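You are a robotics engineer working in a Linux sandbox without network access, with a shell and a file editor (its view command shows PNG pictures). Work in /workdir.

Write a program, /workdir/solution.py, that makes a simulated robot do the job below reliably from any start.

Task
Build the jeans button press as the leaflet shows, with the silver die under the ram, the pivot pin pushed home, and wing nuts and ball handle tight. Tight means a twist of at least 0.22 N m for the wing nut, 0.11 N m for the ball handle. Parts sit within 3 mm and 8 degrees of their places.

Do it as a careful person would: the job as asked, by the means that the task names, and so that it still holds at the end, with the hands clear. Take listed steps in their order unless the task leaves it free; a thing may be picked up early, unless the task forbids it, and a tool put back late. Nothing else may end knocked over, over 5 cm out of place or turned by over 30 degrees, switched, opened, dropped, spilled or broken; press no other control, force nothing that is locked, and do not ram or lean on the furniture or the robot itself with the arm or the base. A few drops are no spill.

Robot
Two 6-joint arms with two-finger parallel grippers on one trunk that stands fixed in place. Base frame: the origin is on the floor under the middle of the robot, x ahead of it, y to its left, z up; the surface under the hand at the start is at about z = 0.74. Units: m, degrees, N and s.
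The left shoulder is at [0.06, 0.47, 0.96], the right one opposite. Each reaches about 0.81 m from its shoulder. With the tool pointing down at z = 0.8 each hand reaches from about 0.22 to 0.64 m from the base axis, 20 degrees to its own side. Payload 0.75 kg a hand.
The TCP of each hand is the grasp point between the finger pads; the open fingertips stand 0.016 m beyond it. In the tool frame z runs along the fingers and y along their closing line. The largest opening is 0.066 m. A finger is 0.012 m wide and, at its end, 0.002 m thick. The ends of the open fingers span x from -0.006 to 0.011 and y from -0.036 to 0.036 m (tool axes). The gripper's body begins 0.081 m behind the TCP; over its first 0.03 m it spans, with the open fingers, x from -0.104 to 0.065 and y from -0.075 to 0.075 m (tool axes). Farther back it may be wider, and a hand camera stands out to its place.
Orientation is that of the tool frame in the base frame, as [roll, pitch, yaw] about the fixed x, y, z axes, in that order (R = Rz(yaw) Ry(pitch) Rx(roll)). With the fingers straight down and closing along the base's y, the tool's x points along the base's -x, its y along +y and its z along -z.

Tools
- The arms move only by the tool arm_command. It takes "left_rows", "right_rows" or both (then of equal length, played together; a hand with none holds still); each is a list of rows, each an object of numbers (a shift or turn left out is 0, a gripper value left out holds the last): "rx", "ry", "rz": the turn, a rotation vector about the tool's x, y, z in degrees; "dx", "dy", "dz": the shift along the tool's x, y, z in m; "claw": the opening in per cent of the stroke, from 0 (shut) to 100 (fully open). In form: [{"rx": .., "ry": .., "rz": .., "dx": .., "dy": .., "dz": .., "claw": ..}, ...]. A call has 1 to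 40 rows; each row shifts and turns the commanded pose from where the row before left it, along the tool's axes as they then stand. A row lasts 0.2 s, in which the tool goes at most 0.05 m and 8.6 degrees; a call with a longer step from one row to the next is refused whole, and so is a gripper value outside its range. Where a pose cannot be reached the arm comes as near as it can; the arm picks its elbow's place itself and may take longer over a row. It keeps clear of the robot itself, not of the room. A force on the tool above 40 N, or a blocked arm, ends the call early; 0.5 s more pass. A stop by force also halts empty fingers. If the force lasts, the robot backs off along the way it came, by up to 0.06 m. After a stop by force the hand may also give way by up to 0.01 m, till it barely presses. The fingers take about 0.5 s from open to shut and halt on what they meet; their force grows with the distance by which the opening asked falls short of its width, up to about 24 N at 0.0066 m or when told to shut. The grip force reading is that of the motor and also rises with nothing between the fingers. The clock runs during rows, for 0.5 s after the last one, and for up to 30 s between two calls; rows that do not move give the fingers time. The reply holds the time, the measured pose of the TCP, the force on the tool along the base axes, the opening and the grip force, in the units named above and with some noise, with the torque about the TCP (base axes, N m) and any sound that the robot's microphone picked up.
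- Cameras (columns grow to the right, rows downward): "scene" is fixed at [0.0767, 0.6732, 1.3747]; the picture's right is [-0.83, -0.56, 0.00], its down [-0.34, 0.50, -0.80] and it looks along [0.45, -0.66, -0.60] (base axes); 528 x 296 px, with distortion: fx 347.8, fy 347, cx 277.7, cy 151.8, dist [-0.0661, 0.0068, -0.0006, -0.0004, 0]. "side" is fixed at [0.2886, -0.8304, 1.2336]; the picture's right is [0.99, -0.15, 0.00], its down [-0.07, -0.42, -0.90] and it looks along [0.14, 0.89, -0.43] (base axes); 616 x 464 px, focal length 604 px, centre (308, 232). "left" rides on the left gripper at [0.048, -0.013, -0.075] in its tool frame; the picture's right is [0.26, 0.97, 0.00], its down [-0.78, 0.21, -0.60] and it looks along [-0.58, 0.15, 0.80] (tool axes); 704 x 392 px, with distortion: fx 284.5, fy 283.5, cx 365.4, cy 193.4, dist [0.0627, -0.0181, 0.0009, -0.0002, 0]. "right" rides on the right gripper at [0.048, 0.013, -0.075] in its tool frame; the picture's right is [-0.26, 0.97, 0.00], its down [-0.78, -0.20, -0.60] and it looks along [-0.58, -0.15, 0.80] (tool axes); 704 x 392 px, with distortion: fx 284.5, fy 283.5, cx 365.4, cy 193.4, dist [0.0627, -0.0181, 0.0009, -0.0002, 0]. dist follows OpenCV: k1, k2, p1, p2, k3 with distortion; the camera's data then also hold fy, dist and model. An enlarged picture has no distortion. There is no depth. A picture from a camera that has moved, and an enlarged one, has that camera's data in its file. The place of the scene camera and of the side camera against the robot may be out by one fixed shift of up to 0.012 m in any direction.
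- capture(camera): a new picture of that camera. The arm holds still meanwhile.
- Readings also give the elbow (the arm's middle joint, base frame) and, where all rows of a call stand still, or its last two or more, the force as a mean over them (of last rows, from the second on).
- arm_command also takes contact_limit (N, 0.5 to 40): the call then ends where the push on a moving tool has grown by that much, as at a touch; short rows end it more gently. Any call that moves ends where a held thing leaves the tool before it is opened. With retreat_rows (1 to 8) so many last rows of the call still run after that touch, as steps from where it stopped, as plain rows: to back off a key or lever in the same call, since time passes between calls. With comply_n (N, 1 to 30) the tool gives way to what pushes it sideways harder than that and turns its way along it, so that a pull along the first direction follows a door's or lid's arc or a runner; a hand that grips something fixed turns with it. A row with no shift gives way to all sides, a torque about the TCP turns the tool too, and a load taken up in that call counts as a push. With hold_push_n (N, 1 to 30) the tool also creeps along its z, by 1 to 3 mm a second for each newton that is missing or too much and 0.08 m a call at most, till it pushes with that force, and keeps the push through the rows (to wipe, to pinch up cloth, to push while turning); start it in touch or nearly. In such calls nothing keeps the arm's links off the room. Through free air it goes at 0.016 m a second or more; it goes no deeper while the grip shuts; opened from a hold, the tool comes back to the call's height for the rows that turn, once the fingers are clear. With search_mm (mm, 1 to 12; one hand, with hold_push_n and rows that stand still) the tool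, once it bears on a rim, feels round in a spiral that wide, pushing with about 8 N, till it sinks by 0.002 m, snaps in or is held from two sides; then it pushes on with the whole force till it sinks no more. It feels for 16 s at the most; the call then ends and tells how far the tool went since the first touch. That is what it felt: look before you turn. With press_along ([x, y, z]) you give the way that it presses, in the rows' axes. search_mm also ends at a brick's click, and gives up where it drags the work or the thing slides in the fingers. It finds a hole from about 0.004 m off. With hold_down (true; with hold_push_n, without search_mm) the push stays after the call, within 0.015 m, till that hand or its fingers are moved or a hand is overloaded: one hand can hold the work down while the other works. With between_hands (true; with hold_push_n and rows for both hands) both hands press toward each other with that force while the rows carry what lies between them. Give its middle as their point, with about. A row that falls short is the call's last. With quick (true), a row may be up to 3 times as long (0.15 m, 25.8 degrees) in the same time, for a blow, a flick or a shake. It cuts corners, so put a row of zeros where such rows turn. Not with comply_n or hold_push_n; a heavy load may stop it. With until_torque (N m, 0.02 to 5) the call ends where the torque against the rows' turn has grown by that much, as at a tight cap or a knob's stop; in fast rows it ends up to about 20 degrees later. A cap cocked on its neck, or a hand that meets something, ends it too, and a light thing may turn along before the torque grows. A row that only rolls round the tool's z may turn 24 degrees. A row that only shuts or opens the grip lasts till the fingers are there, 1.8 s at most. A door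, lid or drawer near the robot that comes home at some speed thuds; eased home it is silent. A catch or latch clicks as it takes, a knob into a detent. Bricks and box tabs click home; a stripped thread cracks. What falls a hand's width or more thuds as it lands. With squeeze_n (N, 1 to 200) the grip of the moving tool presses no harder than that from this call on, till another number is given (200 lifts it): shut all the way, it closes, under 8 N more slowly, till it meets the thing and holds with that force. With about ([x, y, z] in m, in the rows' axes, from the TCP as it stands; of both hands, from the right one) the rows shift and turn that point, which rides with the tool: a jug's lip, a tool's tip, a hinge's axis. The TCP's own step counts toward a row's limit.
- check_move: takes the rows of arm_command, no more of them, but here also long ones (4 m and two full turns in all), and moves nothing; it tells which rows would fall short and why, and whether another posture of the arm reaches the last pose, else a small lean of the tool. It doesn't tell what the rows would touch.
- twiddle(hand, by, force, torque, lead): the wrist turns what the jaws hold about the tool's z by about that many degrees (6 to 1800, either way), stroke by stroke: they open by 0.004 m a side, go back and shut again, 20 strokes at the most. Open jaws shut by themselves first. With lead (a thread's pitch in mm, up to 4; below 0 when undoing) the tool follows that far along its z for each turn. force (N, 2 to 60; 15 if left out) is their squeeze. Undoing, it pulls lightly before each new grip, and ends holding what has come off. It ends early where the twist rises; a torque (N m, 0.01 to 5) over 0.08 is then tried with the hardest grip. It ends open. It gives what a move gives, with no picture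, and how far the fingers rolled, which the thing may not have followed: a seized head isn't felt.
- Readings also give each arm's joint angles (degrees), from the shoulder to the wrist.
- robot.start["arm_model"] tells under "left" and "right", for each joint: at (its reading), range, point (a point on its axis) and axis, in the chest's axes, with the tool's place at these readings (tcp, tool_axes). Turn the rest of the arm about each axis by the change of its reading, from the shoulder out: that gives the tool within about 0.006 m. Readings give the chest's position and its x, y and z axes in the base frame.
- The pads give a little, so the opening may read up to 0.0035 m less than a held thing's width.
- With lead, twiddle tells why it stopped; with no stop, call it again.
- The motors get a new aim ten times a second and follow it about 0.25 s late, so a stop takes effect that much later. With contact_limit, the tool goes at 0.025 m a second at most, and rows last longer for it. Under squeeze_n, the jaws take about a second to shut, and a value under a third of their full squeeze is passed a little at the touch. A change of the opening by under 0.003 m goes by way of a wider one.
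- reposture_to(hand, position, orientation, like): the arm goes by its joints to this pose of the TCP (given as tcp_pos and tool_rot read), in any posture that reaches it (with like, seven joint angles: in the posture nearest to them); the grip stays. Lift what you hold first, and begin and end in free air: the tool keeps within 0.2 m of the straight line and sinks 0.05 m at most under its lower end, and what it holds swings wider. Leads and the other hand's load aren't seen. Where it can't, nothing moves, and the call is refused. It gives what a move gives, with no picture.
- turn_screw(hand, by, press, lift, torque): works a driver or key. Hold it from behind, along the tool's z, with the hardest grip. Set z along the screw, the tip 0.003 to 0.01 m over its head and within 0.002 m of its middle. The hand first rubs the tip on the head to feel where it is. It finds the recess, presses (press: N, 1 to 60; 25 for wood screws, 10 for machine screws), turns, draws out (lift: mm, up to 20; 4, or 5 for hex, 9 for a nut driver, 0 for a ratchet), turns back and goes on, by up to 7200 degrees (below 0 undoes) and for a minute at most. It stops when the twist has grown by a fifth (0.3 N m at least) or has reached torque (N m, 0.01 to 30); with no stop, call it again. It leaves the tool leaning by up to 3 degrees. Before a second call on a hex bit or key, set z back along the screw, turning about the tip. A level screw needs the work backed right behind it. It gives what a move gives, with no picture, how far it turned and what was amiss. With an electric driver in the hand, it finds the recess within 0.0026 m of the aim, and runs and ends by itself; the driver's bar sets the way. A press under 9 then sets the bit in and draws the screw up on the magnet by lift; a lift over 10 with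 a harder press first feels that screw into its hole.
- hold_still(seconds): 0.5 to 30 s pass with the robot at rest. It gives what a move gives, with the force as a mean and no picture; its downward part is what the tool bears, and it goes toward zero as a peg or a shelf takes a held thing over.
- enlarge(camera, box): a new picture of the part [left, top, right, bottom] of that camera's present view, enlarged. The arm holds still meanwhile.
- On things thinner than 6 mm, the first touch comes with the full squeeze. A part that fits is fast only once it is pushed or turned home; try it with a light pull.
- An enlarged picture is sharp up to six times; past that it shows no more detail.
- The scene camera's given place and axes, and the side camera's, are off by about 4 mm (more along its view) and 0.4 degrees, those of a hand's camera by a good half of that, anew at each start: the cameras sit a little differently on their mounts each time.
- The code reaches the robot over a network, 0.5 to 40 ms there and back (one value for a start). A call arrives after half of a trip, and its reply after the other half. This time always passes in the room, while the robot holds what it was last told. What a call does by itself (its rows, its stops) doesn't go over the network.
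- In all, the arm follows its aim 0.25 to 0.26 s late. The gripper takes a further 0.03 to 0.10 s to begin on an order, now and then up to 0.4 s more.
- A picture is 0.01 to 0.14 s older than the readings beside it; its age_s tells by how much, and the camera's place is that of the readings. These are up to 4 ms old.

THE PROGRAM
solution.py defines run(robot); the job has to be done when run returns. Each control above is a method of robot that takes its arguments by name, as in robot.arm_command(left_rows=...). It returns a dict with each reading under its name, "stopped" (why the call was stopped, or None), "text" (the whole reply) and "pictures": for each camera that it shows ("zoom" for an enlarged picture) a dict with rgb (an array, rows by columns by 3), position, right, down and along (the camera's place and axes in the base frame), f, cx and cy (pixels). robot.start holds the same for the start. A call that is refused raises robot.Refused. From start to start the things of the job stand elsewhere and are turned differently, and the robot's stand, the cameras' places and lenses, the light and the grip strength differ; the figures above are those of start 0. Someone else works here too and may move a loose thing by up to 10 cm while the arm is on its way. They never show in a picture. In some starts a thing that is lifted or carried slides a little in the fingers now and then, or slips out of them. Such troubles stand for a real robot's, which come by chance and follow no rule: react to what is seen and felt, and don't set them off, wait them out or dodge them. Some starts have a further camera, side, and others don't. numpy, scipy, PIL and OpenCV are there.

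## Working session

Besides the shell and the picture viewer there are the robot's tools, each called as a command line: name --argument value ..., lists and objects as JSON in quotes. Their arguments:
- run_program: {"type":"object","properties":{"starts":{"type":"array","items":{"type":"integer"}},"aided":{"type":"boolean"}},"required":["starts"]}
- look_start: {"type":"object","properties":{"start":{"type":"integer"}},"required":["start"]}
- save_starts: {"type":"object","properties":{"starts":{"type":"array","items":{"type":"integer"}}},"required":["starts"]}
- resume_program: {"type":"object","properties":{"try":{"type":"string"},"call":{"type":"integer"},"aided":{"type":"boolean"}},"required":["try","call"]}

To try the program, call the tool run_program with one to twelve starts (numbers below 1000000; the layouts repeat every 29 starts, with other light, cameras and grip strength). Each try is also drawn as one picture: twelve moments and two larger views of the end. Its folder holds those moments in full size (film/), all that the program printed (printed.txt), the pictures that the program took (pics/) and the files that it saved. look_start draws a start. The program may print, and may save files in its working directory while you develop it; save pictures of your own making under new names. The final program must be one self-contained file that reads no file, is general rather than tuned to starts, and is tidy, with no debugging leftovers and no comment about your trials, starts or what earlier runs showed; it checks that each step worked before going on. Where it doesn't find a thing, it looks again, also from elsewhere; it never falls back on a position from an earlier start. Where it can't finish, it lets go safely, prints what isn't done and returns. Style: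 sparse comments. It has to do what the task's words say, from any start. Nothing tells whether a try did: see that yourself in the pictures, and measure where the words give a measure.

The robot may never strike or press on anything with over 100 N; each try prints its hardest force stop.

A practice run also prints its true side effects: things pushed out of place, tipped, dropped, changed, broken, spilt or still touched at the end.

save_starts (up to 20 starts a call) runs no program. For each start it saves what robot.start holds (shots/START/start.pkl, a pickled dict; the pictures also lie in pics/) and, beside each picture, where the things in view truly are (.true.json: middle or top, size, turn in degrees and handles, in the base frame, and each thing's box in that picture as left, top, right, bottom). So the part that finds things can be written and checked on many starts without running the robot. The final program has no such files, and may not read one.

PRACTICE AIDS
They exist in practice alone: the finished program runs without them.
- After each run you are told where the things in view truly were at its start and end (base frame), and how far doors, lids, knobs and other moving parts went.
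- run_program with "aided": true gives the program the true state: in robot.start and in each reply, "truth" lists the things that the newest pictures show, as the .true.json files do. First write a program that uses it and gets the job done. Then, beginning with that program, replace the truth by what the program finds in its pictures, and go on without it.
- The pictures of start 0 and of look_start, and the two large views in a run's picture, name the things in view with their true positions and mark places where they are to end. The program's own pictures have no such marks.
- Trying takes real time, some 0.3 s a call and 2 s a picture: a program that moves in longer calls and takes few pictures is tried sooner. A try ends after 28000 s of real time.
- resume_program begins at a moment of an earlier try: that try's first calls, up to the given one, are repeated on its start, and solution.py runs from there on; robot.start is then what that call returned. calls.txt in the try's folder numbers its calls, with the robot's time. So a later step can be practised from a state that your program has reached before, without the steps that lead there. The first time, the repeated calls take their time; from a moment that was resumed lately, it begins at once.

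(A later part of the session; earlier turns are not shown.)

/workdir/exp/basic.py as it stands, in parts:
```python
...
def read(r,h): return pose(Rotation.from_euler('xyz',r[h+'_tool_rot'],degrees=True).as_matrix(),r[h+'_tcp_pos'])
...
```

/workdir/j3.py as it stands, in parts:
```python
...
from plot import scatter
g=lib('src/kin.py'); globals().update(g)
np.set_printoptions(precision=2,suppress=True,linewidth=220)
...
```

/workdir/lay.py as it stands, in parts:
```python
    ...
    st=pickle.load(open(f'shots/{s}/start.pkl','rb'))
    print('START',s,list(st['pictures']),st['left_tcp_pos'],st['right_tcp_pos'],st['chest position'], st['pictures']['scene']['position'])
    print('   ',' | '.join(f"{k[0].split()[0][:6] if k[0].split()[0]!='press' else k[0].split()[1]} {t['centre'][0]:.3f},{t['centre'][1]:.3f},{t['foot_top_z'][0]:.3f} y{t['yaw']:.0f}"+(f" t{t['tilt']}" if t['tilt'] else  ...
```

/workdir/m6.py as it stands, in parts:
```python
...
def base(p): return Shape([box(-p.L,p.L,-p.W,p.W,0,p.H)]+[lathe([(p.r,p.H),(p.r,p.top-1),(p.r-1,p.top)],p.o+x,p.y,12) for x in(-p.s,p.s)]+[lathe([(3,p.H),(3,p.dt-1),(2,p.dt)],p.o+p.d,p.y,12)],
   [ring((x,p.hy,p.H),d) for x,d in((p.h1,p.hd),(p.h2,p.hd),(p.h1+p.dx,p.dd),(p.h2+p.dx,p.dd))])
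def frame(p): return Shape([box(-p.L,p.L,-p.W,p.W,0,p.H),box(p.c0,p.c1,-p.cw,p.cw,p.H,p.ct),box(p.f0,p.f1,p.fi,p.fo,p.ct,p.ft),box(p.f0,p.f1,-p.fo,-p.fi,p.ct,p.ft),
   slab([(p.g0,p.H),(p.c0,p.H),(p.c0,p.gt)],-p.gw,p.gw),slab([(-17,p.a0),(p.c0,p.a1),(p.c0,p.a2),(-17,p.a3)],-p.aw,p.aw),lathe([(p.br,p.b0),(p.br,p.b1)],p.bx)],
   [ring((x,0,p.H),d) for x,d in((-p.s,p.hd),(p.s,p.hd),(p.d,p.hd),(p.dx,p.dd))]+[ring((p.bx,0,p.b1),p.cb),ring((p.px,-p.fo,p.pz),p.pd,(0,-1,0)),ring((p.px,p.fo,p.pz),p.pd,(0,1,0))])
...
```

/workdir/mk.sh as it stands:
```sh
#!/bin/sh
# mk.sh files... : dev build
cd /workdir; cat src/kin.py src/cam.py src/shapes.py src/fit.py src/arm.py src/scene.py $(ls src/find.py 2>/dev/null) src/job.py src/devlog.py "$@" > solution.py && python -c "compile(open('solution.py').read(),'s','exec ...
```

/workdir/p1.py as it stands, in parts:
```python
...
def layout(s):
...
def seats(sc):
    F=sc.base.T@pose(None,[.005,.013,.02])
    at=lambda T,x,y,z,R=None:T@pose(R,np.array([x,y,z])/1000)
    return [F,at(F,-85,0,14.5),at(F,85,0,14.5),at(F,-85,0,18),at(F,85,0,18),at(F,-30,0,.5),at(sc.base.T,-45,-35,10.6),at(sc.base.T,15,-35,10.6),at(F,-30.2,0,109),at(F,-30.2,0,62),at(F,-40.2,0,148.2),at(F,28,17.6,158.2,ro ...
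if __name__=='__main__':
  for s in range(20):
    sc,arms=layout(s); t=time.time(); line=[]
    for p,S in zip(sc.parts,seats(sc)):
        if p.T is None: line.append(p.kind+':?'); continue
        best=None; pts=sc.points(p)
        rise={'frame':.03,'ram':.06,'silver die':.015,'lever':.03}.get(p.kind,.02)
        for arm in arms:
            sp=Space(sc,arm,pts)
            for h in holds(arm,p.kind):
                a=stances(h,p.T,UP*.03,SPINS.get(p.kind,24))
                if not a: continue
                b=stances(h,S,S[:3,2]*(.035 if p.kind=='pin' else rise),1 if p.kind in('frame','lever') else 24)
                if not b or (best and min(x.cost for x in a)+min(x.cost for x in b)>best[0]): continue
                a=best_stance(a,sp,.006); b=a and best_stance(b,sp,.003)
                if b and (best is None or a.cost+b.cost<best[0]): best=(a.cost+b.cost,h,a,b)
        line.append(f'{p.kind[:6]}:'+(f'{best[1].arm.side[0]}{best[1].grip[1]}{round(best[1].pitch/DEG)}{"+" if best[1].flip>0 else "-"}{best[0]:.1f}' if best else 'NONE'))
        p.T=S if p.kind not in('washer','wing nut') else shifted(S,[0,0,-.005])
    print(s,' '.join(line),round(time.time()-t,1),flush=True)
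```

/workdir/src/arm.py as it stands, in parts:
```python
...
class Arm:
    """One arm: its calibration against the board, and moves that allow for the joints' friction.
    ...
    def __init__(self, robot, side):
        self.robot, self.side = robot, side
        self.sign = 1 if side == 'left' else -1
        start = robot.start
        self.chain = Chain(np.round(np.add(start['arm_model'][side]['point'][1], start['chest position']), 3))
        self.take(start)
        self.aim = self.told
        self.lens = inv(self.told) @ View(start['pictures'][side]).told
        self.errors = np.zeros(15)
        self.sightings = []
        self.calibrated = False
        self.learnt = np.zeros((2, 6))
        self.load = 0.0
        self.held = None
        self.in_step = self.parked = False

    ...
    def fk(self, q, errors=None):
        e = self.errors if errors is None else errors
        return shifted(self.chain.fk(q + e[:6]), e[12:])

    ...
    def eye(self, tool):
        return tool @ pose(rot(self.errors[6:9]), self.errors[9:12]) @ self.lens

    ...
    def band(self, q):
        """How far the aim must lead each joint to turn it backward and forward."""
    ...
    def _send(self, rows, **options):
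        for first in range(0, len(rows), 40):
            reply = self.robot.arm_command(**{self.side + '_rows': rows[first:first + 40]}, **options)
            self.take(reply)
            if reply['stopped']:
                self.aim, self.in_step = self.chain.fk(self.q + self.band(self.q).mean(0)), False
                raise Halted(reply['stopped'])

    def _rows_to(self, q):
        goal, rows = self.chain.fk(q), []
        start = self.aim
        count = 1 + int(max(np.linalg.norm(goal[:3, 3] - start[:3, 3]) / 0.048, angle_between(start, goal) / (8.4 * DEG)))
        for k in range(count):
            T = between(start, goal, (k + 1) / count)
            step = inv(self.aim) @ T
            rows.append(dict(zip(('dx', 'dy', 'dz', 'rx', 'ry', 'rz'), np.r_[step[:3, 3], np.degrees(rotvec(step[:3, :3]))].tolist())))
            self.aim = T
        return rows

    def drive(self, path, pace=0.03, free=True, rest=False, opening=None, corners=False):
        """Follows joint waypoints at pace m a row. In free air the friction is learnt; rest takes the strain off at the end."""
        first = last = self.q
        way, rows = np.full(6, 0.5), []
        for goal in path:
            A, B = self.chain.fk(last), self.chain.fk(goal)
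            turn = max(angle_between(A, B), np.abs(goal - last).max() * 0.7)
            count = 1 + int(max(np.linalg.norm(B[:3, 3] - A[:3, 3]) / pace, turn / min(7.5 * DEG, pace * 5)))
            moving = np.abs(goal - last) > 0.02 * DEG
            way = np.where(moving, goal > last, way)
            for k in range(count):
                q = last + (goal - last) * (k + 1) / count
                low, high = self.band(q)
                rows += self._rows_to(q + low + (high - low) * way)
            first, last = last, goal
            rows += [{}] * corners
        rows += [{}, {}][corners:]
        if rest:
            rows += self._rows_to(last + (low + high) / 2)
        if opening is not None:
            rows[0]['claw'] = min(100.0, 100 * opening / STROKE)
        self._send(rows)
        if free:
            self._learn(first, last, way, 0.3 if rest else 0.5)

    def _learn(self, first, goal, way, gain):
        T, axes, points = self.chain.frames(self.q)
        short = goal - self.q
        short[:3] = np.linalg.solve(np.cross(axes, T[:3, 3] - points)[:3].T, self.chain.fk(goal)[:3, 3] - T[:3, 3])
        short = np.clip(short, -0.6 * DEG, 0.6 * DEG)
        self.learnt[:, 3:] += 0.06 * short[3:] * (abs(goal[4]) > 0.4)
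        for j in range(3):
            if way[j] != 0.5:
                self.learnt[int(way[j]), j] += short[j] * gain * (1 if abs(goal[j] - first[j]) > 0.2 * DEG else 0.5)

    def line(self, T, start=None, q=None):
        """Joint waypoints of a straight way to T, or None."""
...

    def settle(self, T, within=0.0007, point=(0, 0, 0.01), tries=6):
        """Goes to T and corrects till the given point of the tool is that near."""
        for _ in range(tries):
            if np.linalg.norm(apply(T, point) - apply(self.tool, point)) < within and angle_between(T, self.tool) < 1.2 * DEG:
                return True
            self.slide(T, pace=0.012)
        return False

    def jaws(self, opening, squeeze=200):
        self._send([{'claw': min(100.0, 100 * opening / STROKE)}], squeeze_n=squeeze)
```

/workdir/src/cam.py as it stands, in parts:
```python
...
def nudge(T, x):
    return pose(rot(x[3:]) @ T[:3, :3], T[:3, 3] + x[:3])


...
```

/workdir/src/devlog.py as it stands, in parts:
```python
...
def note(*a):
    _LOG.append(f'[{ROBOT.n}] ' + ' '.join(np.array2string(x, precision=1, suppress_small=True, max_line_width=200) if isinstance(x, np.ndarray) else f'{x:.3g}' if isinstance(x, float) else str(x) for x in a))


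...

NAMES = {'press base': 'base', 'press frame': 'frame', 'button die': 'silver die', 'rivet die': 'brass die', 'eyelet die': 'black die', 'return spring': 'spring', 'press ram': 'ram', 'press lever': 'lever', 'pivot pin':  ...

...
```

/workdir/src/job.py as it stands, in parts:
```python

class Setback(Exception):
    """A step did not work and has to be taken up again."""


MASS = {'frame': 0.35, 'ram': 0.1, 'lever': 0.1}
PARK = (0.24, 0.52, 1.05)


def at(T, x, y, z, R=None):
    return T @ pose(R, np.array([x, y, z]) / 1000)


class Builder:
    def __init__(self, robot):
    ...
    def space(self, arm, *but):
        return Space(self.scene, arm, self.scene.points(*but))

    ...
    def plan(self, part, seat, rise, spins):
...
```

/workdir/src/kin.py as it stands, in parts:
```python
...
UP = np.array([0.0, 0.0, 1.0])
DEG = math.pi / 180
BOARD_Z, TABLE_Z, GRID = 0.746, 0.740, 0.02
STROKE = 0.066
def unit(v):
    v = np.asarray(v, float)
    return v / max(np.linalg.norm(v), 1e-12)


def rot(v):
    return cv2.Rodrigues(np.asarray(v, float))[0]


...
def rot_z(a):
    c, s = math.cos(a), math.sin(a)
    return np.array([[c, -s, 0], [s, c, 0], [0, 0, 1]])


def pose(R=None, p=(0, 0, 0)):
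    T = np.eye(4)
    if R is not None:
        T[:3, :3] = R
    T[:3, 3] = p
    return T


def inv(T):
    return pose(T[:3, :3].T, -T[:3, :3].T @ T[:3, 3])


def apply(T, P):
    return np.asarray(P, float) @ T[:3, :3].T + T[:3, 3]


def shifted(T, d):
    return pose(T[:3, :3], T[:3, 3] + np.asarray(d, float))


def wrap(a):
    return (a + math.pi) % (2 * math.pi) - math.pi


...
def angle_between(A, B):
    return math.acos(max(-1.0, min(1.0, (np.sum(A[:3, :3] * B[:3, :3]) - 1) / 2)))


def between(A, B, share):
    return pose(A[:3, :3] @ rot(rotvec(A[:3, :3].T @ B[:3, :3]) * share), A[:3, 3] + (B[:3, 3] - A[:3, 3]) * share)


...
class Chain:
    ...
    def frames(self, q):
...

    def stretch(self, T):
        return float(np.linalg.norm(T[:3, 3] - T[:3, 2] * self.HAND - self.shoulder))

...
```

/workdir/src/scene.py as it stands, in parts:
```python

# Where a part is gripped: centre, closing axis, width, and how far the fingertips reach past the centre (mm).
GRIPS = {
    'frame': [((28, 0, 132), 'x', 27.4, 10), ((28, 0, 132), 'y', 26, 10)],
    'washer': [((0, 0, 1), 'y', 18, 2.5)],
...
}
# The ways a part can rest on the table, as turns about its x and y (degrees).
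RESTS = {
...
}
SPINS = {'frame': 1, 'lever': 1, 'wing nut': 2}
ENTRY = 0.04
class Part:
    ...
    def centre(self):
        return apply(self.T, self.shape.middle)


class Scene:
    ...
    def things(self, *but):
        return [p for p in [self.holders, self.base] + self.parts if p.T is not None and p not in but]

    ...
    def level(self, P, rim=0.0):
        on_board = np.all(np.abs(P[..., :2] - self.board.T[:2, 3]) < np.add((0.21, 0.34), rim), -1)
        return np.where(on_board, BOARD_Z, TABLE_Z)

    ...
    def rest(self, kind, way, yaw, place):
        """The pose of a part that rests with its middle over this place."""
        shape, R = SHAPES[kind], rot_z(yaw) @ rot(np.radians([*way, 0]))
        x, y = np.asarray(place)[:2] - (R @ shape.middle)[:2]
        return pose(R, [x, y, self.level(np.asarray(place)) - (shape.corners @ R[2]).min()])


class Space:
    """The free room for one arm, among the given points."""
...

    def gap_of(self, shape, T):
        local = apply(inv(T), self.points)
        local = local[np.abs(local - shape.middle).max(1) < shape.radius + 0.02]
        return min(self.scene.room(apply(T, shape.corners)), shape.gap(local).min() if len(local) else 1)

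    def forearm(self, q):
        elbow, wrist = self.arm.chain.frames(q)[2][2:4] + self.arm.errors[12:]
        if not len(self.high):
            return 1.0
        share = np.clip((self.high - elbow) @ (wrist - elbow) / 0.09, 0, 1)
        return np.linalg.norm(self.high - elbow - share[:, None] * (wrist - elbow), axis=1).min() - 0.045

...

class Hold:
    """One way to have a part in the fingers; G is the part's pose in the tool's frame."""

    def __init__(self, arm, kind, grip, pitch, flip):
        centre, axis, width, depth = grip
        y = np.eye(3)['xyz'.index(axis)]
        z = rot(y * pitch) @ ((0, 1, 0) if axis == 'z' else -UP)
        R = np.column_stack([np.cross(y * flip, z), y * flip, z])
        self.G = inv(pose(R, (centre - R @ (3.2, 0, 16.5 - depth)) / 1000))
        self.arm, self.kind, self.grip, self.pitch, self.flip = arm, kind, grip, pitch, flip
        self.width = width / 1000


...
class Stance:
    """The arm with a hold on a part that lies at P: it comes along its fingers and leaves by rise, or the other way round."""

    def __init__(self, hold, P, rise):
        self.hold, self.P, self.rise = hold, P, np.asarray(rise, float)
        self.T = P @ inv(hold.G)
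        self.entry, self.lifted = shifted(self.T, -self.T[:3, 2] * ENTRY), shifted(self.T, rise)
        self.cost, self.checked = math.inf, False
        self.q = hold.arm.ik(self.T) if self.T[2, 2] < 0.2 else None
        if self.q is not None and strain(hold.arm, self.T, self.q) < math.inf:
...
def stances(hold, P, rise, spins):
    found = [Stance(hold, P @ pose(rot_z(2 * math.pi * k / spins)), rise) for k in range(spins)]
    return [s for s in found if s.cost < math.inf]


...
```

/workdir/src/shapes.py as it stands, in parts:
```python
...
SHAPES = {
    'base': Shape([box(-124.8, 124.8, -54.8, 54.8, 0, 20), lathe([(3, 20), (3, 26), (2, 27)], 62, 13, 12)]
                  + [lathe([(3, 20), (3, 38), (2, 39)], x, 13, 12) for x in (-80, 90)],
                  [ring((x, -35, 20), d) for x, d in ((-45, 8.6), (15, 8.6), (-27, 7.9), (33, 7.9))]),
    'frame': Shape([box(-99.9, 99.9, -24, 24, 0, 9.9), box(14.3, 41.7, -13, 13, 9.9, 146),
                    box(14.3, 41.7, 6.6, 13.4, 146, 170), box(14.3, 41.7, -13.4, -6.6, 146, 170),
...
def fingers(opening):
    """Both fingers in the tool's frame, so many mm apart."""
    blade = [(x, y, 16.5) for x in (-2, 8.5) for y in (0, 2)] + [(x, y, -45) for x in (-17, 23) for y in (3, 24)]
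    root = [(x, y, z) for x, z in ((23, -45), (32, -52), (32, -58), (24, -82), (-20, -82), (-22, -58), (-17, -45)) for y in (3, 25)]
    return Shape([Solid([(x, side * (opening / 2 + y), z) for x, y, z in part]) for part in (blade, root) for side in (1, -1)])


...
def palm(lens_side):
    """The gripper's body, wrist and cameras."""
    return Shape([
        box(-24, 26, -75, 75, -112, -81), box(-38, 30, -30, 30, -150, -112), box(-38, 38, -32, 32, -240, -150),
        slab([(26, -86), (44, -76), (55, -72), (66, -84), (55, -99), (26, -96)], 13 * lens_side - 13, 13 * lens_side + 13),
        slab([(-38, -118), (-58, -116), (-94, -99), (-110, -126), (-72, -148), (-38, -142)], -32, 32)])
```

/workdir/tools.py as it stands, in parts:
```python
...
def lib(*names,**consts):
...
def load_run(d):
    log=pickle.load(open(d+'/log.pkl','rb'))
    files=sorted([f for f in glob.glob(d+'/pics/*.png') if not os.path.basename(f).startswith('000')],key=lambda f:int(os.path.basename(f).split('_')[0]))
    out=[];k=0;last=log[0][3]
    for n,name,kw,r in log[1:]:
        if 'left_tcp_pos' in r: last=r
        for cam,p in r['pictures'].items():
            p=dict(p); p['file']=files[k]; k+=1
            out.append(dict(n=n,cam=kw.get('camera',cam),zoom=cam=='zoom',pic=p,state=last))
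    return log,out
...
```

```bash
cd /workdir
cat > k2.py <<'EOF'
from tools import *
g=lib('src/kin.py','src/cam.py','src/shapes.py','src/fit.py','src/arm.py','src/scene.py'); globals().update(g)
log,out=load_run('runs/010_start13')
last=None
for n,name,kw,r in log:
    for t in r.get('truth',[]) if r.get('pictures') else []:
        if t['name']=='button die' and (t['centre'],t['tilt'])!=last: last=(t['centre'],t['tilt']); print(n,t['centre'],t['tilt'])
for n,name,kw,r in log[90:102]:
    if 'right_tcp_pos' in r: print(n,name,{k:len(v) for k,v in kw.items() if 'rows' in k},r['left_tcp_pos'],r['right_tcp_pos'],r['right_tool_rot'],r['text'][-150:].replace('\n','|') if 'sound' in r['text'] else '')
EOF
python k2.py; grep -n "^\[9[0-9]\]\|^\[10[0-9]\]" runs/010_start13/notes.txt | cut -c1-170
```

```text
0 [0.396, 0.01, 0.759] 0
98 [0.337, 0.027, 0.757] 90
90 arm_command {'right_rows': 3} [0.2353, 0.5197, 1.0499] [0.4781, -0.0391, 0.7998] [-179.6, -29.8, -2.7] 
91 arm_command {'right_rows': 6} [0.2353, 0.5197, 1.0499] [0.4805, -0.0388, 0.7922] [-179.9, -30.0, -2.6] 
92 arm_command {'right_rows': 3} [0.2353, 0.5197, 1.0499] [0.4809, -0.0386, 0.7919] [-179.8, -30.3, -2.3] 
93 arm_command {'right_rows': 1} [0.2353, 0.5197, 1.0499] [0.4809, -0.0388, 0.7921] [-179.8, -30.2, -2.4] 
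94 arm_command {'right_rows': 6} [0.2353, 0.5197, 1.0499] [0.4601, -0.0387, 0.8256] [-179.9, -30.0, -2.3] 
96 arm_command {'right_rows': 40} [0.2353, 0.5197, 1.05] [0.3436, -0.0396, 0.8057] [171.8, -2.0, 133.3] 
97 arm_command {'right_rows': 10} [0.2353, 0.5197, 1.05] [0.3213, -0.0387, 0.8062] [-179.5, -9.1, 87.9] 
99 arm_command {'right_rows': 4} [0.2353, 0.5197, 1.05] [0.3202, -0.0339, 0.7922] [-179.5, -9.3, 88.1] 
100 arm_command {'right_rows': 8} [0.2353, 0.5197, 1.05] [0.3217, -0.0292, 0.7688] [-179.6, -9.4, 88.1] 
101 arm_command {'right_rows': 1} [0.2353, 0.5197, 1.05] [0.3218, -0.0284, 0.7679] [-179.5, -9.5, 88.1] 
43:[91]   tap [-1.3  1.2  0. ] [-1.7 -0.2  1.7] sunk 2.93
44:[92]   seated [ 1.  -0.6  1.4]
45:[95]    TRUE washer [-102.7 -166.3  -11. ] yaw -1 tilt 0 | base [ 477. -120.  765.] -89
46:[95]    TRUE washer [-84.8   0.4  11. ] yaw -90 tilt 0 | base [ 477. -120.  765.] -89
47:[95] plan washer right ((0, 0, 1), 'y', 18, 2.5) 10 1 0.849
48:[95] go right 1 [ 56.9  36.1  86.8   6.6  49.3 145.3]
49:[97]   miss [ 0.  -0.9 -0.8] [-0.1  0.2 -0.2  0.1  0.5 -0.4]
50:[98]   fit washer [0.  1.1 0.7] [-0.1  0.1  0.5] 0.835 260
51:[100]   at [ 0.5  0.4 -0.5]
52:[101]   width 16.7 of 18
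53:[102]   lifted [ 0.7  3.4 -0.8]
54:[102] Traceback (most recent call last):
68:[102] cpu 8.59 clock 168
```

```bash
cd /workdir && python - <<'EOF'
import re
s=open('src/kin.py').read()
a=s.index("    def stretch(self, T):")
s=s[:a]+'''    def solve(self, T, near=None):
        """Elbow-up joint angles for one pose or many, and the wrist's distance from the shoulder."""
        w = T[..., :3, 3] - T[..., :3, 2] * self.HAND - self.shoulder
        stretch = np.linalg.norm(w, axis=-1)
        a, b, d = self.UPPER, self.FORE, np.clip(stretch, 0.1, 0.605)
        lean = np.arctan2(np.hypot(w[..., 0], w[..., 1]), w[..., 2])
        q0 = np.arctan2(w[..., 1], w[..., 0])
        q1 = lean - np.arccos((a * a + d * d - b * b) / (2 * a * d)) - self.CRANK
        q2 = np.pi - np.arccos((a * a + b * b - d * d) / (2 * a * b)) + self.CRANK
        c0, s0, c, s = (f(q)[..., None] for q in (q0, q1 + q2) for f in (np.cos, np.sin))
        out, side, up = c0 * T[..., 0, :3] + s0 * T[..., 1, :3], c0 * T[..., 1, :3] - s0 * T[..., 0, :3], T[..., 2, :3]
        under, along = c * out - s * up, s * out + c * up
        q3, q5 = np.arctan2(side[..., 2], under[..., 2]), np.arctan2(along[..., 1], -along[..., 0])
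        q4 = np.arccos(np.clip(along[..., 2], -1, 1))
        flip = np.abs(q3 * 0.75 if near is None else wrap(q3 - near[3])) > np.pi / 2
        return np.stack([q0, q1, q2, wrap(q3 + np.pi * flip), q4 * (1 - 2 * flip), wrap(q5 + np.pi * flip)], -1), stretch

    def ik(self, T, near=None, reach=0.598):
        q, stretch = self.solve(T, near)
        return q if 0.15 < stretch < reach and np.all(q >= self.LOW) and np.all(q <= self.HIGH) else None
'''
s=s.replace('''def at(''','''def at(''')
s=s.replace('''def wrap(a):''','''def at(T, x, y, z, R=None):
    return T @ pose(R, np.array([x, y, z]) / 1000)


def wrap(a):''')
open('src/kin.py','w').write(s)

s=open('src/arm.py').read()
a=s.index("    def drive(self"); b=s.index("    def _learn(self")
s=s[:a]+'''    def drive(self, path, pace=0.03, free=True, rest=False, opening=None, corners=False, **options):
        """Follows joint waypoints at pace m a row. In free air the friction is learnt; rest takes the strain off at the end."""
        first = last = self.q
        way, rows = np.full(6, 0.5), []
        for goal in path:
            A, B = self.chain.fk(last), self.chain.fk(goal)
            turn = max(angle_between(A, B), np.abs(goal - last).max() * 0.7)
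            count = 1 + int(max(np.linalg.norm(B[:3, 3] - A[:3, 3]) / pace, turn / min(7.5 * DEG, pace * 5)))
            before, way = way, np.where(np.abs(goal - last) > 0.02 * DEG, goal > last, way)
            for k in range(0 if corners or before[1] == 0.5 else 1, count + 1):
                q = last + (goal - last) * k / count
                low, high = self.band(q)
                rows += self._rows_to(q + low + (high - low) * way)
            first, last = last, goal
        rows += [{}]
        if rest:
            rows += self._rows_to(last + (low + high) / 2)
        if opening is not None:
            rows[0]['claw'] = min(100.0, 100 * opening / STROKE)
        self._send(rows, **options)
        if free:
            self._learn(first, last, way, 0.3 if rest else 0.4)

'''+s[b:]
a=s.index("    def settle(self"); b=s.index("    def jaws(self")
s=s[:a]+'''    def nudge(self, shift, point, way=-UP, free=True):
        """Shifts a point of the tool by a few mm without turning the aim; returns the shift that is to be expected."""
        aim = self.chain.solve(self.aim, self.q)[0]
        T, axes, points = self.chain.frames(self.q)
        J = np.cross(axes, apply(T, point) - points).T
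        limb, wrist = J[:, :3], -J[:, 3:] @ np.linalg.solve(axes[3:].T, axes[:3].T)
        low, high = (self.band(self.q) - (aim - self.q))[:, :3]
        low, high = np.minimum(low, 0), np.maximum(high, 0)
        weight, options = np.eye(3) - 0.5 * np.outer(way, way), []
        for moving in np.array(list(itertools.product((-1, 0, 1), repeat=3))):
            A, slack = weight @ (limb * np.abs(moving) + wrist), np.where(moving > 0, high, low) * np.abs(moving)
            x = np.linalg.solve(A.T @ A + 0.0009 * np.eye(3), A.T @ weight @ (shift + limb @ slack))
            got = limb @ (x - np.clip(x, low, high)) + wrist @ x
            options.append((np.sum((weight @ (got - shift)) ** 2) + 0.0009 * x @ x, x, got))
        _, x, got = min(options, key=lambda option: option[0])
        goal = aim + np.r_[x, 0, 0, 0]
        move = self.chain.frames(goal)[2][3] - self.chain.frames(aim)[2][3]
        before = self.q
        self._send(self._rows_toward(shifted(self.aim, move)) + [{}])
        for j in range(3):
            if free and (self.q - before)[j] * np.sign(x[j]) > 0.08 * DEG:
                k = int(x[j] > 0)
                self.learnt[k, j] += 0.25 * np.clip((goal - self.q - self.band(self.q)[k])[j], -0.4 * DEG, 0.4 * DEG)
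        return got

    def settle(self, T, within=0.001, point=(0.003, 0, 0.012), tries=8):
        """Corrects till the given point of the tool is that near its place in T."""
        for _ in range(tries):
            miss = apply(T, point) - apply(self.tool, point)
            if np.linalg.norm(miss) < within:
                return True
            self.nudge(miss * min(0.9, 0.004 / np.linalg.norm(miss)), point, np.zeros(3))
        return False

'''+s[b:]
s=s.replace('''    def _rows_to(self, q):
        goal, rows = self.chain.fk(q), []
        start = self.aim
''','''    def _rows_to(self, q):
        return self._rows_toward(self.chain.fk(q))

    def _rows_toward(self, goal):
        start, rows = self.aim, []
''')
open('src/arm.py','w').write(s)

s=open('src/scene.py').read()
a=s.index("class Hold:")
s=s[:a].rstrip()+'\n'
open('src/scene.py','w').write(s)
EOF
cat > src/plan.py <<'EOF'


class Hold:
    """One way to have a part in the fingers; G is the part's pose in the tool's frame."""

    def __init__(self, arm, kind, grip, pitch, flip):
        centre, axis, width, depth, self.price = grip
        y = np.eye(3)['xyz'.index(axis)]
        z = rot(y * pitch) @ ((0, 1, 0) if axis == 'z' else -UP)
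        R = np.column_stack([np.cross(y * flip, z), y * flip, z])
        self.G = inv(pose(R, (centre - R @ (3.2, 0, 16.5 - depth)) / 1000))
        self.arm, self.kind, self.grip, self.pitch, self.flip = arm, kind, grip, pitch, flip
        self.centre, self.width = np.divide(centre, 1000), width / 1000
        self.corners = np.vstack([fingers(round(width) + 6).corners, palm(-arm.sign).corners])

    @functools.cached_property
    def fits(self):
        own, shut = apply(self.G, SHAPES[self.kind].skin), fingers(round(self.width * 1000) + 3)
        return min(shape.gap(own + (0, 0, back)).min() for shape in (shut, palm(-self.arm.sign)) for back in (0, 0.01, 0.025)) > 0


def holds(arm, kind):
    pitches = range(-170 if kind in ('frame', 'lever') else 0, 181, 10)
    return [Hold(arm, kind, grip, pitch * DEG, flip) for grip in GRIPS[kind] for pitch in pitches for flip in (1, -1)]


def strain(arm, T, near=None):
    """How awkward one pose or many are for fine work, about 1 near a limit; and the joint angles."""
    q, reach = arm.chain.solve(T - pose(None, arm.errors[12:]) + np.eye(4), near)
    q = q - arm.errors[:6]
    spare, bend, rise = np.minimum(q - Chain.LOW, Chain.HIGH - q).min(-1), np.abs(q[..., 4]), T[..., 2, 2]
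    cost = ((np.maximum(np.maximum(reach - 0.54, 0.27 - reach), 0) / 0.045) ** 2 + (np.maximum(30 * DEG - bend, 0) / (18 * DEG)) ** 2
            + (np.maximum(20 * DEG - spare, 0) / (15 * DEG)) ** 2 + 0.5 * (1 + rise) + 0.05 * q[..., 3] ** 2)
    return np.where((bend < 10 * DEG) | (spare < 4 * DEG) | (reach > 0.592) | (reach < 0.16) | (rise > 0.2), np.inf, cost), q


class Stance:
    """The arm with a hold on a part that lies at P: it comes along its fingers and leaves by rise, or the other way round."""

    def __init__(self, hold, P, rise):
        self.hold, self.P, self.rise = hold, P, rise
        self.T = P @ inv(hold.G)
        self.entry, self.lifted = shifted(self.T, -self.T[:3, 2] * ENTRY), shifted(self.T, rise)
        self.q = strain(hold.arm, self.T)[1]
        self.q_entry, self.q_lifted = (hold.arm.ik(T, self.q) for T in (self.entry, self.lifted))

    def price(self, space, slack):
        """What narrow gaps and an awkward way in or out cost."""
        hold = self.hold
        if not hold.fits or any(q is None or np.abs(q - self.q).max() > 0.8 for q in (self.q_entry, self.q_lifted)):
            return math.inf
        gap, wide = space.forearm(self.q), hold.width + 2 * slack
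        for T, opening in ((self.T, wide), (self.T, hold.width), (self.entry, wide), (between(self.T, self.entry, 0.4), wide),
                           (self.lifted, hold.width)):
            gap = min(gap, space.gap(T, opening))
            if gap < 0.0003:
                return math.inf
        return 1.5 * (max(0.006 - gap, 0) / 0.005) ** 2 + 0.3 * min(float(strain(hold.arm, self.lifted, self.q)[0]), 10)


class Station:
    """A pose at which a part is picked up or put down, with the cost of each hold at each spin about the part's z."""

    def __init__(self, P, rise, spins, slack, price=0.0, seat=None):
        self.poses = [P @ pose(rot_z(2 * math.pi * k / spins)) for k in range(spins)]
        self.rise, self.slack, self.price, self.seat = np.asarray(rise, float), slack, price, seat
        self.costs, self.stances, self.clear = None, {}, None

    def rate(self, grips, scene):
        self.costs = []
        for arm, group in itertools.groupby(grips, lambda hold: hold.arm):
            group = list(group)
            T = np.array(self.poses)[None] @ np.array([inv(hold.G) for hold in group])[:, None]
            cost = strain(arm, T)[0] + np.array([hold.price for hold in group])[:, None]
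            lowest = (T[..., 2, :3] @ np.array([hold.corners.T for hold in group])).min(-1) + T[..., 2, 3]
            cost[lowest < scene.level(self.poses[0][:3, 3])] = np.inf
            if self.seat:
                ray = T[..., :3, :3] @ unit((0, 0, 0.012) - arm.lens[:3, 3])
                cost += 0.8 * (1 - np.abs(ray @ unit(self.rise)))
            self.costs.append(cost)
        self.costs = np.vstack(self.costs)

    def check(self, grips, h, spaces):
        """Checks the cheapest spin of a hold against the room; returns its stance if that had been done before."""
        spin, hold = int(self.costs[h].argmin()), grips[h]
        if (h, spin) in self.stances:
            return self.stances[h, spin]
        stance = self.stances[h, spin] = Stance(hold, self.poses[spin], self.rise)
        self.costs[h, spin] += stance.price(spaces[hold.arm], self.slack)
        if self.seat and self.costs[h, spin] < math.inf:
            self.costs[h, spin] += self.seat(stance, spaces[hold.arm])
        return None


def cheapest_chain(stations, grips, spaces, legs):
    """The cost of the best way from the first station to the last, and its first pick and put."""
    least = np.array([station.costs.min(1) for station in stations])
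    prices, last = np.array([station.price for station in stations]), len(stations) - 1
    while True:
        spent, layers = np.r_[0, np.full(last, np.inf)], []
        for _ in range(legs):
            picked = spent[:, None] + least
            put = picked.min(0) + least + prices[:, None]
            layers.append((put[last].min(), picked.argmin(0), put.argmin(1)))
            spent = np.r_[np.inf, put[1:last].min(1), np.inf]
        count = int(np.argmin([layer[0] for layer in layers]))
        if layers[count][0] == math.inf:
            return math.inf, None, None
        chain, k = [], last
        for _, source, hold in layers[count::-1]:
            chain += [(k, hold[k]), (source[hold[k]], hold[k])]
            k = chain[-1][0]
        for k, h in chain[:1] + chain[:0:-1]:
            if stations[k].check(grips, h, spaces) is None:
                least[k, h] = stations[k].costs[h].min()
                break
        else:
            return (layers[count][0], *(stations[k].check(grips, h, spaces) for k, h in chain[:-3:-1]))


def free_stations(scene, part, space):
    """Poses on free parts of the board at which a part can be put down to be gripped anew."""
    x0, y0 = scene.board.T[:2, 3]
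    low = space.points[:, :2]
    found = []
    for xs, ys in itertools.product(((-0.17, -0.14, -0.11), (-0.08, -0.04, 0, 0.04), (0.09, 0.12)),
                                    ((-0.26, -0.23, -0.2, -0.17), (-0.12, -0.09, -0.06), (-0.03, 0, 0.03), (0.06, 0.09, 0.12),
                                     (0.17, 0.2, 0.23, 0.26))):
        room, place = max((np.linalg.norm(low - (x0 + x, y0 + y), axis=1).min(), (x0 + x, y0 + y)) for x in xs for y in ys)
        if room < 0.024:
            continue
        for way, price in PAUSES[part.kind]:
            count = 1 if way in ((0, 0), (0, 180)) and part.kind not in SPINS else 18
            for yaw in np.arange(count) * 2 * math.pi / count:
                P = scene.rest(part.kind, way, yaw, place)
                outline = apply(P, part.shape.corners)
                if np.all(scene.level(outline, -0.005) == BOARD_Z) and space.gap_of(part.shape, P, False) > 0.01:
                    found.append(Station(P, UP * 0.03, SPINS.get(part.kind, 12 if count > 1 else 24), 0.005, 2.5 + price + 0.01 / room))
    return found


def plan_transfer(scene, arms, part, goal, held=None):
    """The first pick and put on a part's way to the goal station, and whether that put is the last."""
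    points = scene.points(part)
    spaces = {arm: Space(scene, arm, points) for arm in arms}
    grips = [held] if held else [hold for arm in arms for hold in holds(arm, part.kind)]
    stations = [Station(part.T, UP * 0.03, SPINS.get(part.kind, 24), 0.005), goal]
    for station in stations:
        station.rate(grips, scene)
    cost, pick, put = cheapest_chain(stations, grips, spaces, 1)
    if cost > 5.5:
        stations[1:1] = free_stations(scene, part, spaces[arms[0]])
        for station in stations[1:-1]:
            station.rate(grips, scene)
        cost, pick, put = cheapest_chain(stations, grips, spaces, 3)
    if pick is None:
        raise Setback('no way to grip the ' + part.kind)
    note('plan', part.kind, pick.hold.arm.side, pick.hold.grip[:2], round(pick.hold.pitch / DEG), pick.hold.flip, cost, put in goal.stances.values())
    return pick, put, put in goal.stances.values()
EOF
python - <<'EOF'
s=open('/workdir/src/scene.py').read()
a=s.index("# Where a part is gripped"); b=s.index("# The ways a part can rest")
s=s[:a]+'''# Where a part is gripped: centre, closing axis, width, how far the fingertips reach past the centre (mm), and a price.
GRIPS = {
    'frame': [((28, 0, 132), 'x', 27.4, 10, 0), ((28, 0, 132), 'y', 26, 10, 0)],
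    'washer': [((0, 0, 1), 'y', 18, 2.5, 0)],
    'wing nut': [((0, 0, 12.5), 'x', 33.6, 5, 0), ((0, 0, 7), 'y', 14, 3, 0)],
    'silver die': [((0, 0, 19.5), 'y', 22, 5, 0)],
    'brass die': [((0, 0, 19.5), 'y', 18, 5, 0)],
    'black die': [((0, 0, 19.5), 'y', 18, 5, 0)],
    'spring': [((0, 0, 17), 'y', 18.4, 5, 0)],
    'ram': [((0, 0, 80), 'y', 22, 6, 0)],
    'lever': [((10, 0, 12), 'y', 11.6, 5.5, 0), ((10, 0, 9.3), 'z', 18.6, 3, 1)],
    'pin': [((0, 0, 41), 'y', 17, 4.5, 0)],
    'ball': [((0, 0, 20.6), 'y', 31.4, 7, 0)],
}
'''+s[b:]
s=s.replace('''SPINS = {''','''# The ways a part may be put down between two grips, and their prices.
PAUSES = {
    'frame': [((0, 0), 0)], 'washer': [((0, 0), 3)], 'wing nut': [((0, 0), 0), ((121, 0), 3)],
    'silver die': [((0, 0), 1), ((0, 90), 1)], 'brass die': [((0, 0), 1), ((0, 90), 1)], 'black die': [((0, 0), 1), ((0, 90), 1)],
    'spring': [((0, 0), 0), ((0, 90), 2)], 'ram': [((0, 86), 0)], 'lever': [((0, 0), 0), ((90, 0), 2), ((-90, 0), 2)],
    'pin': [((90, 0), 0)], 'ball': [((0, 0), 0), ((0, 69), 3)],
}
SPINS = {''')
s=s.replace('''    def gap_of(self, shape, T):''','''    def gap_of(self, shape, T, table=True):''')
s=s.replace("return min(self.scene.room(apply(T, shape.corners)), shape.gap","return min(self.scene.room(apply(T, shape.corners)) if table else 1, shape.gap")
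s=s.replace("\n\n# Where a part is gripped",'''

class Setback(Exception):
    """A step did not work and has to be taken up again."""


# Where a part is gripped''',1)
open('/workdir/src/scene.py','w').write(s)
s=open('/workdir/p1.py').read()
a=s.index("if __name__")
s=s[:a].replace("'src/scene.py')","'src/scene.py','src/plan.py',note=lambda *a:None)")+'''if __name__=='__main__':
  for s in map(int,sys.argv[1:]):
    sc,arms=layout(s); t=time.time(); line=[]
    for a in (1,3):
        if all(p.T is not None for p in sc.parts[a:a+2]): sc.parts[a:a+2]=sorted(sc.parts[a:a+2],key=lambda p:-p.T[1,3])
    for p,S in zip(sc.parts,seats(sc)):
        if p.T is None: line.append(p.kind+':?'); continue
        rise={'frame':.03,'ram':.085,'silver die':.018,'lever':.033,'pin':.04}.get(p.kind,.02); txt=p.kind[:5]+':'
        for leg in range(4):
            try: pick,put,last=plan_transfer(sc,arms,p,Station(S,S[:3,2]*rise,1 if p.kind in('frame','lever') else 24,.003,seat=lambda *a:0))
            except Setback: txt+='NONE'; break
            h=pick.hold; txt+=f'{h.arm.side[0]}{h.grip[1]}{round(h.pitch/DEG)}{"+" if h.flip>0 else "-"}'
            p.T=put.P
            if last: break
        line.append(txt)
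        p.T=S if p.kind not in('washer','wing nut') else shifted(S,[0,0,-.005])
    print(s,' '.join(line),round(time.time()-t,1),flush=True)
'''
open('/workdir/p1.py','w').write(s)
EOF
sed -i 's#src/scene.py \$(ls#src/scene.py src/plan.py $(ls#' mk.sh
export OMP_NUM_THREADS=1 OPENBLAS_NUM_THREADS=1; (timeout 550 python p1.py 0 1 2 3 4 5 6 7 8 9 > tmp/a.txt 2>&1 &  timeout 550 python p1.py 10 11 12 13 14 15 16 17 18 19 > tmp/b.txt 2>&1; wait); cat tmp/a.txt tmp/b.txt
```

```text
0 frame:ry30+ washe:ly20+ washe:ry20+ wing :lx20+ wing :NONE silve:ly50+ brass:ly20+ black:ry30+ sprin:ly30+ ram:ly40+ lever:ry50+ pin:ry80+ ball:ry50+ 3.1
1 frame:rx30+ washe:ly30+ washe:ry10+ wing :ly30+ wing :rx20+ silve:ly50+ brass:ly40+ black:ry30+ sprin:ly50+ ram:ly50+ lever:NONE pin:ry80+ ball:ry50+ 3.2
2 frame:ry40+ washe:ly20+ washe:ry30+ wing :lx20+ wing :rx20+ silve:ly50+ brass:ly20+ black:ry30+ sprin:ly30+ ram:ry60+ lever:ly-30- pin:ry80+ ball:ry60- 2.6
3 frame:ry70+ washe:ly0+ washe:ly30+ wing :ly10+ wing :rx40+ silve:NONE brass:ly20+ black:ly20+ sprin:ly10+ ram:ly20+ lever:ly-10- pin:ry80+ ball:ly40+ 5.4
4 frame:rx10+ washe:ry30+ washe:ry10+ wing :rx30+ wing :rx20+ silve:ry50+ brass:ry10- black:ly50+ sprin:ry40+ ram:NONE lever:NONE pin:ry80+ ball:ry40+ 4.4
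5 frame:ry10+ washe:ry30+ washe:ry10+ wing :lx40+ wing :ry10+ silve:ry50- brass:ly110+ry50+ black:NONE sprin:ly50+ ram:ly60+ lever:ry20+ pin:ry80+ ball:ry40+ 5.1
6 frame:rx-30+rx60+ washe:ly20- washe:ry30+ wing :ly40+ wing :rx20+ silve:ly50+ brass:ly20+ black:ly30+ sprin:ly30+ ram:ly40+ lever:ly-40- pin:ry80+ ball:ry10-ly30+ 3.0
7 frame:ry40+ washe:NONE washe:ly40+ wing :lx20+ wing :rx40- silve:ly50+ brass:ly20+ black:ly20+ sprin:ly10+ ram:ly30+ lever:ry50- pin:ry80+ ball:ry130-ry70+ 5.5
8 frame:rx30+ washe:ly20+ washe:ry30+ wing :ry30+lx20+ wing :rx20+ silve:ly30-ly50+ brass:ly20+ black:ly20+ sprin:ly20+ ram:ly30+ lever:ry50- pin:ry80+ ball:ry60+ 5.9
9 frame:rx30+ washe:ly30+ washe:ry10+ wing :NONE wing :rx20+ silve:ly50+ brass:ly40+ black:ly90-ry50+ sprin:ly50+ ram:ly50+ lever:ry0+ry50+ pin:ry80+ ball:ry50+ 5.4
10 frame:ry-50-rx50+ washe:ly20+ washe:ry30+ wing :lx20+ wing :rx20+ silve:ly50+ brass:ly20+ black:ly20+ sprin:ly20+ ram:ly30+ lever:ly-30- pin:ry80+ ball:ry60- 3.2
11 frame:rx10+ washe:ry30+ washe:ry10+ wing :ry30+ wing :rx20+ silve:ly90-ry50+ brass:ry20+ black:ly50+ sprin:NONE ram:ry40+ lever:ry20+ pin:ry80+ ball:ry40+ 4.1
12 frame:rx-10-ry70+ washe:ly0+ washe:ly30+ wing :lx10+ wing :lx40+ silve:ly50+ brass:ly20+ black:ly20+ sprin:ly10+ ram:ly20+ lever:NONE pin:ry80+ ball:ly40+ 4.2
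13 frame:ry10+ washe:ry30+ washe:ry10+ wing :lx30+ wing :rx20+ silve:ry50+ brass:ry30+ black:ly50+ sprin:ly50+ ram:ly90- lever:ry20+ pin:ry80+ ball:ry40+ 2.4
14 frame:ry40+ washe:ly20+ washe:ry30+ wing :lx20+ wing :rx20+ silve:ly50+ brass:ly20+ black:ly30+ sprin:ly30+ ram:ly30+ lever:ly-30- pin:ry80+ ball:ly40+ 2.1
15 frame:rx-10-ry70+ washe:ly0+ washe:ly30+ wing :lx10+ wing :NONE silve:ly40- brass:ly30- black:ly30+ sprin:ly10+ ram:ly20+ lever:NONE pin:ry80+ ball:ly30+ 6.3
16 frame:rx20+ washe:ly20+ washe:ry10+ wing :lx30+ wing :rx20+ silve:ly50+ brass:ly40+ black:ry20+ sprin:NONE ram:ly50+ lever:ry40+ pin:ry80+ ball:ry50+ 2.9
17 frame:rx10+ washe:ry30+ washe:ry20+ wing :rx30+ wing :rx10+ silve:ly50+ brass:ly90+ly40+ black:ly40+ sprin:ry30+ ram:ry40+ lever:ry10+ pin:ry80+ ball:ry30+ 6.6
18 frame:ry50+ washe:ly30+ washe:ry20+ wing :lx30+ wing :rx20+ silve:ly40- brass:NONE black:ly40+ sprin:ry50+ ram:ly40+ lever:ry30+ry50+ pin:ry80+ ball:ry60- 3.0
19 frame:rx-20+rx40+ washe:ly30+ washe:ry20+ wing :lx30+ wing :ry20+ silve:ly90-ly50+ brass:ly30+ black:ly40+ sprin:ly40+ ram:ry60+ lever:ly-50- pin:ry80+ ball:ly40+ 2.5
```

```bash
cd /workdir && cat > p2.py <<'EOF'
from p1 import *
for s,idx in ((0,4),(1,10),(3,5),(4,9),(4,10),(5,7),(7,1),(9,3),(11,8),(12,10),(15,4),(15,10),(16,8),(18,6)):
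    sc,arms=layout(s)
    for a in (1,3): sc.parts[a:a+2]=sorted(sc.parts[a:a+2],key=lambda p:-p.T[1,3])
    S=seats(sc)
    for p,T in list(zip(sc.parts,S))[:idx]: p.T=T if p.kind not in('washer','wing nut') else shifted(T,[0,0,-.005])
    p=sc.parts[idx]; pts=sc.points(p); spaces={a:Space(sc,a,pts) for a in arms}
    grips=[h for a in arms for h in holds(a,p.kind)]
    st=Station(p.T,UP*.03,SPINS.get(p.kind,24),.005); st.rate(grips,sc)
    n0=np.isfinite(st.costs).sum()
    ok=[]
    for h in range(len(grips)):
        while np.isfinite(st.costs[h].min()):
            if st.check(grips,h,spaces): ok.append((grips[h].arm.side[0],grips[h].grip[1],round(grips[h].pitch/DEG),grips[h].flip,round(st.costs[h].min(),1))); break
    near=sorted((round(np.linalg.norm((apply(o.T,o.shape.skin)-p.centre)[:,:2],axis=1).min()*1e3),o.kind) for o in sc.things(p))[:2]
    print(s,p.kind,p.centre.round(3),'yaw',round(np.degrees(np.arctan2(p.T[1,0],p.T[0,0]))),'up',p.T[2,2].round(1),'base',sc.base.T[:2,3],near,'ik',n0,'ok',ok[:6])
EOF
python p2.py; python - <<'EOF'
import sys; sys.path.insert(0,'/workdir')
import os; os.chdir('/workdir')
from p1 import *
print([tuple(layout(s)[0].base.T[:2,3].round(2)) for s in range(20)].__repr__().replace('np.float64',''))
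EOF
```

```text
0 wing nut [0.581 0.037 0.755] yaw 42 up 1.0 base [ 0.479 -0.02 ] [(47, 'base'), (65, 'frame')] ik 3 ok []
1 lever [ 0.647 -0.057  0.756] yaw -67 up 1.0 base [ 0.529 -0.07 ] [(63, 'base'), (81, 'frame')] ik 0 ok []
3 silver die [0.595 0.118 0.759] yaw -76 up 1.0 base [0.479 0.13 ] [(61, 'base'), (79, 'frame')] ik 53 ok []
4 ram [ 0.656 -0.01   0.789] yaw 79 up 1.0 base [ 0.479 -0.12 ] [(87, 'holders'), (94, 'lever')] ik 0 ok []
4 lever [ 0.604 -0.112  0.756] yaw 124 up 1.0 base [ 0.479 -0.12 ] [(70, 'base'), (88, 'frame')] ik 0 ok []
5 black die [0.59  0.039 0.759] yaw -19 up 1.0 base [ 0.479 -0.12 ] [(24, 'holders'), (66, 'base')] ik 17 ok []
7 washer [0.272 0.175 0.755] yaw -90 up 1.0 base [0.429 0.08 ] [(0, 'washer'), (2, 'holders')] ik 285 ok []
9 wing nut [0.614 0.023 0.755] yaw -118 up 1.0 base [ 0.529 -0.07 ] [(30, 'base'), (48, 'frame')] ik 0 ok []
11 spring [ 0.604 -0.062  0.759] yaw -111 up 1.0 base [ 0.479 -0.12 ] [(70, 'base'), (88, 'frame')] ik 20 ok []
12 lever [0.592 0.182 0.756] yaw -119 up 1.0 base [0.479 0.13 ] [(58, 'base'), (76, 'frame')] ik 0 ok []
15 wing nut [ 0.303 -0.232  0.746] yaw 175 up -0.5 base [0.479 0.13 ] [(126, 'ball'), (171, 'pin')] ik 0 ok []
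15 lever [0.284 0.062 0.756] yaw 90 up 1.0 base [0.479 0.13 ] [(104, 'holders'), (133, 'pin')] ik 30 ok []
16 spring [ 0.58  -0.016  0.759] yaw -153 up 1.0 base [ 0.479 -0.07 ] [(46, 'base'), (64, 'frame')] ik 16 ok []
18 brass die [0.707 0.144 0.759] yaw 95 up 1.0 base [ 0.529 -0.02 ] [(52, 'holders'), (77, 'ram')] ik 0 ok []
[((0.48), (-0.02)), ((0.53), (-0.07)), ((0.48), (0.03)), ((0.48), (0.13)), ((0.48), (-0.12)), ((0.48), (-0.12)), ((0.53), (0.03)), ((0.43), (0.08)), ((0.48), (0.03)), ((0.53), (-0.07)), ((0.48), (0.03)), ((0.48), (-0.12)), ((0.48), (0.13)), ((0.48), (-0.12)), ((0.48), (0.03)), ((0.48), (0.13)), ((0.48), (-0.07)), ((0.43), (-0.12)), ((0.53), (-0.02)), ((0.53), (-0.02))]
```

```bash
cd /workdir && python - <<'EOF'
import pickle,numpy as np
st=pickle.load(open('shots/0/start.pkl','rb'))
m=st['arm_model']['right']
for k,v in m.items(): print(k,v)
from p1 import *
rows=[]
for s in range(20):
    sc,arms=layout(s)
    for p in sc.parts:
        if p.T is None: continue
        d=min(np.hypot(p.centre[0]-.06,p.centre[1]-y) for y in (.47,-.47))
        if d>.655: rows.append((round(d,3),s,p.kind,p.centre.round(3).tolist()))
for r in sorted(rows)[::-1]: print(r)
EOF
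```

```text
at [34.92, 6.66, 0.0, 91.87, 0.08, 82.16, 34.74]
range [[-175.0, 175.0], [-104.0, 70.0], [0.0, 0.0], [2.0, 178.0], [-175.0, 175.0], [-105.0, 126.0], [-175.0, 175.0]]
point [[0.06, -0.47, -0.0481], [0.06, -0.47, 0.0], [0.06, -0.47, 0.0], [0.137, -0.4162, 0.2911], [0.2992, -0.303, 0.2614], [0.3803, -0.2464, 0.2466], [0.3792, -0.247, 0.1418]]
axis [[0.0, 0.0, 1.0], [-0.5725, 0.8199, 0.0], [0.0, 0.0, 0.0], [-0.5725, 0.8199, 0.0], [0.8109, 0.5661, -0.1483], [-0.5723, 0.8201, 0.0015], [-0.0107, -0.0057, -0.9999]]
slides [False, False, False, False, False, False, False]
tcp [0.3782, -0.2475, 0.0469]
tool_axes [[-0.9999, -0.0022, 0.0099], [-0.0023, 1.0, -0.0056], [-0.0099, -0.0057, -0.9999]]
(np.float64(0.753), 4, 'ram', [0.656, -0.01, 0.789])
(np.float64(0.724), 18, 'brass die', [0.707, 0.144, 0.759])
(np.float64(0.718), 1, 'lever', [0.647, -0.057, 0.756])
(np.float64(0.712), 9, 'wing nut', [0.614, 0.023, 0.755])
(np.float64(0.705), 19, 'ram', [0.646, -0.078, 0.789])
(np.float64(0.69), 16, 'spring', [0.58, -0.016, 0.759])
(np.float64(0.687), 7, 'wing nut', [0.568, -0.008, 0.755])
(np.float64(0.684), 18, 'ram', [0.633, 0.096, 0.789])
(np.float64(0.683), 5, 'black die', [0.59, 0.039, 0.759])
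(np.float64(0.68), 11, 'spring', [0.604, -0.062, 0.759])
(np.float64(0.677), 0, 'wing nut', [0.581, 0.037, 0.755])
(np.float64(0.673), 8, 'silver die', [0.612, 0.085, 0.759])
(np.float64(0.663), 1, 'ram', [0.663, 0.195, 0.789])
(np.float64(0.661), 0, 'lever', [0.614, -0.109, 0.756])
(np.float64(0.658), 4, 'black die', [0.559, 0.041, 0.759])
(np.float64(0.656), 17, 'black die', [0.528, 0.011, 0.759])
(np.float64(0.656), 1, 'spring', [0.588, 0.08, 0.759])
```

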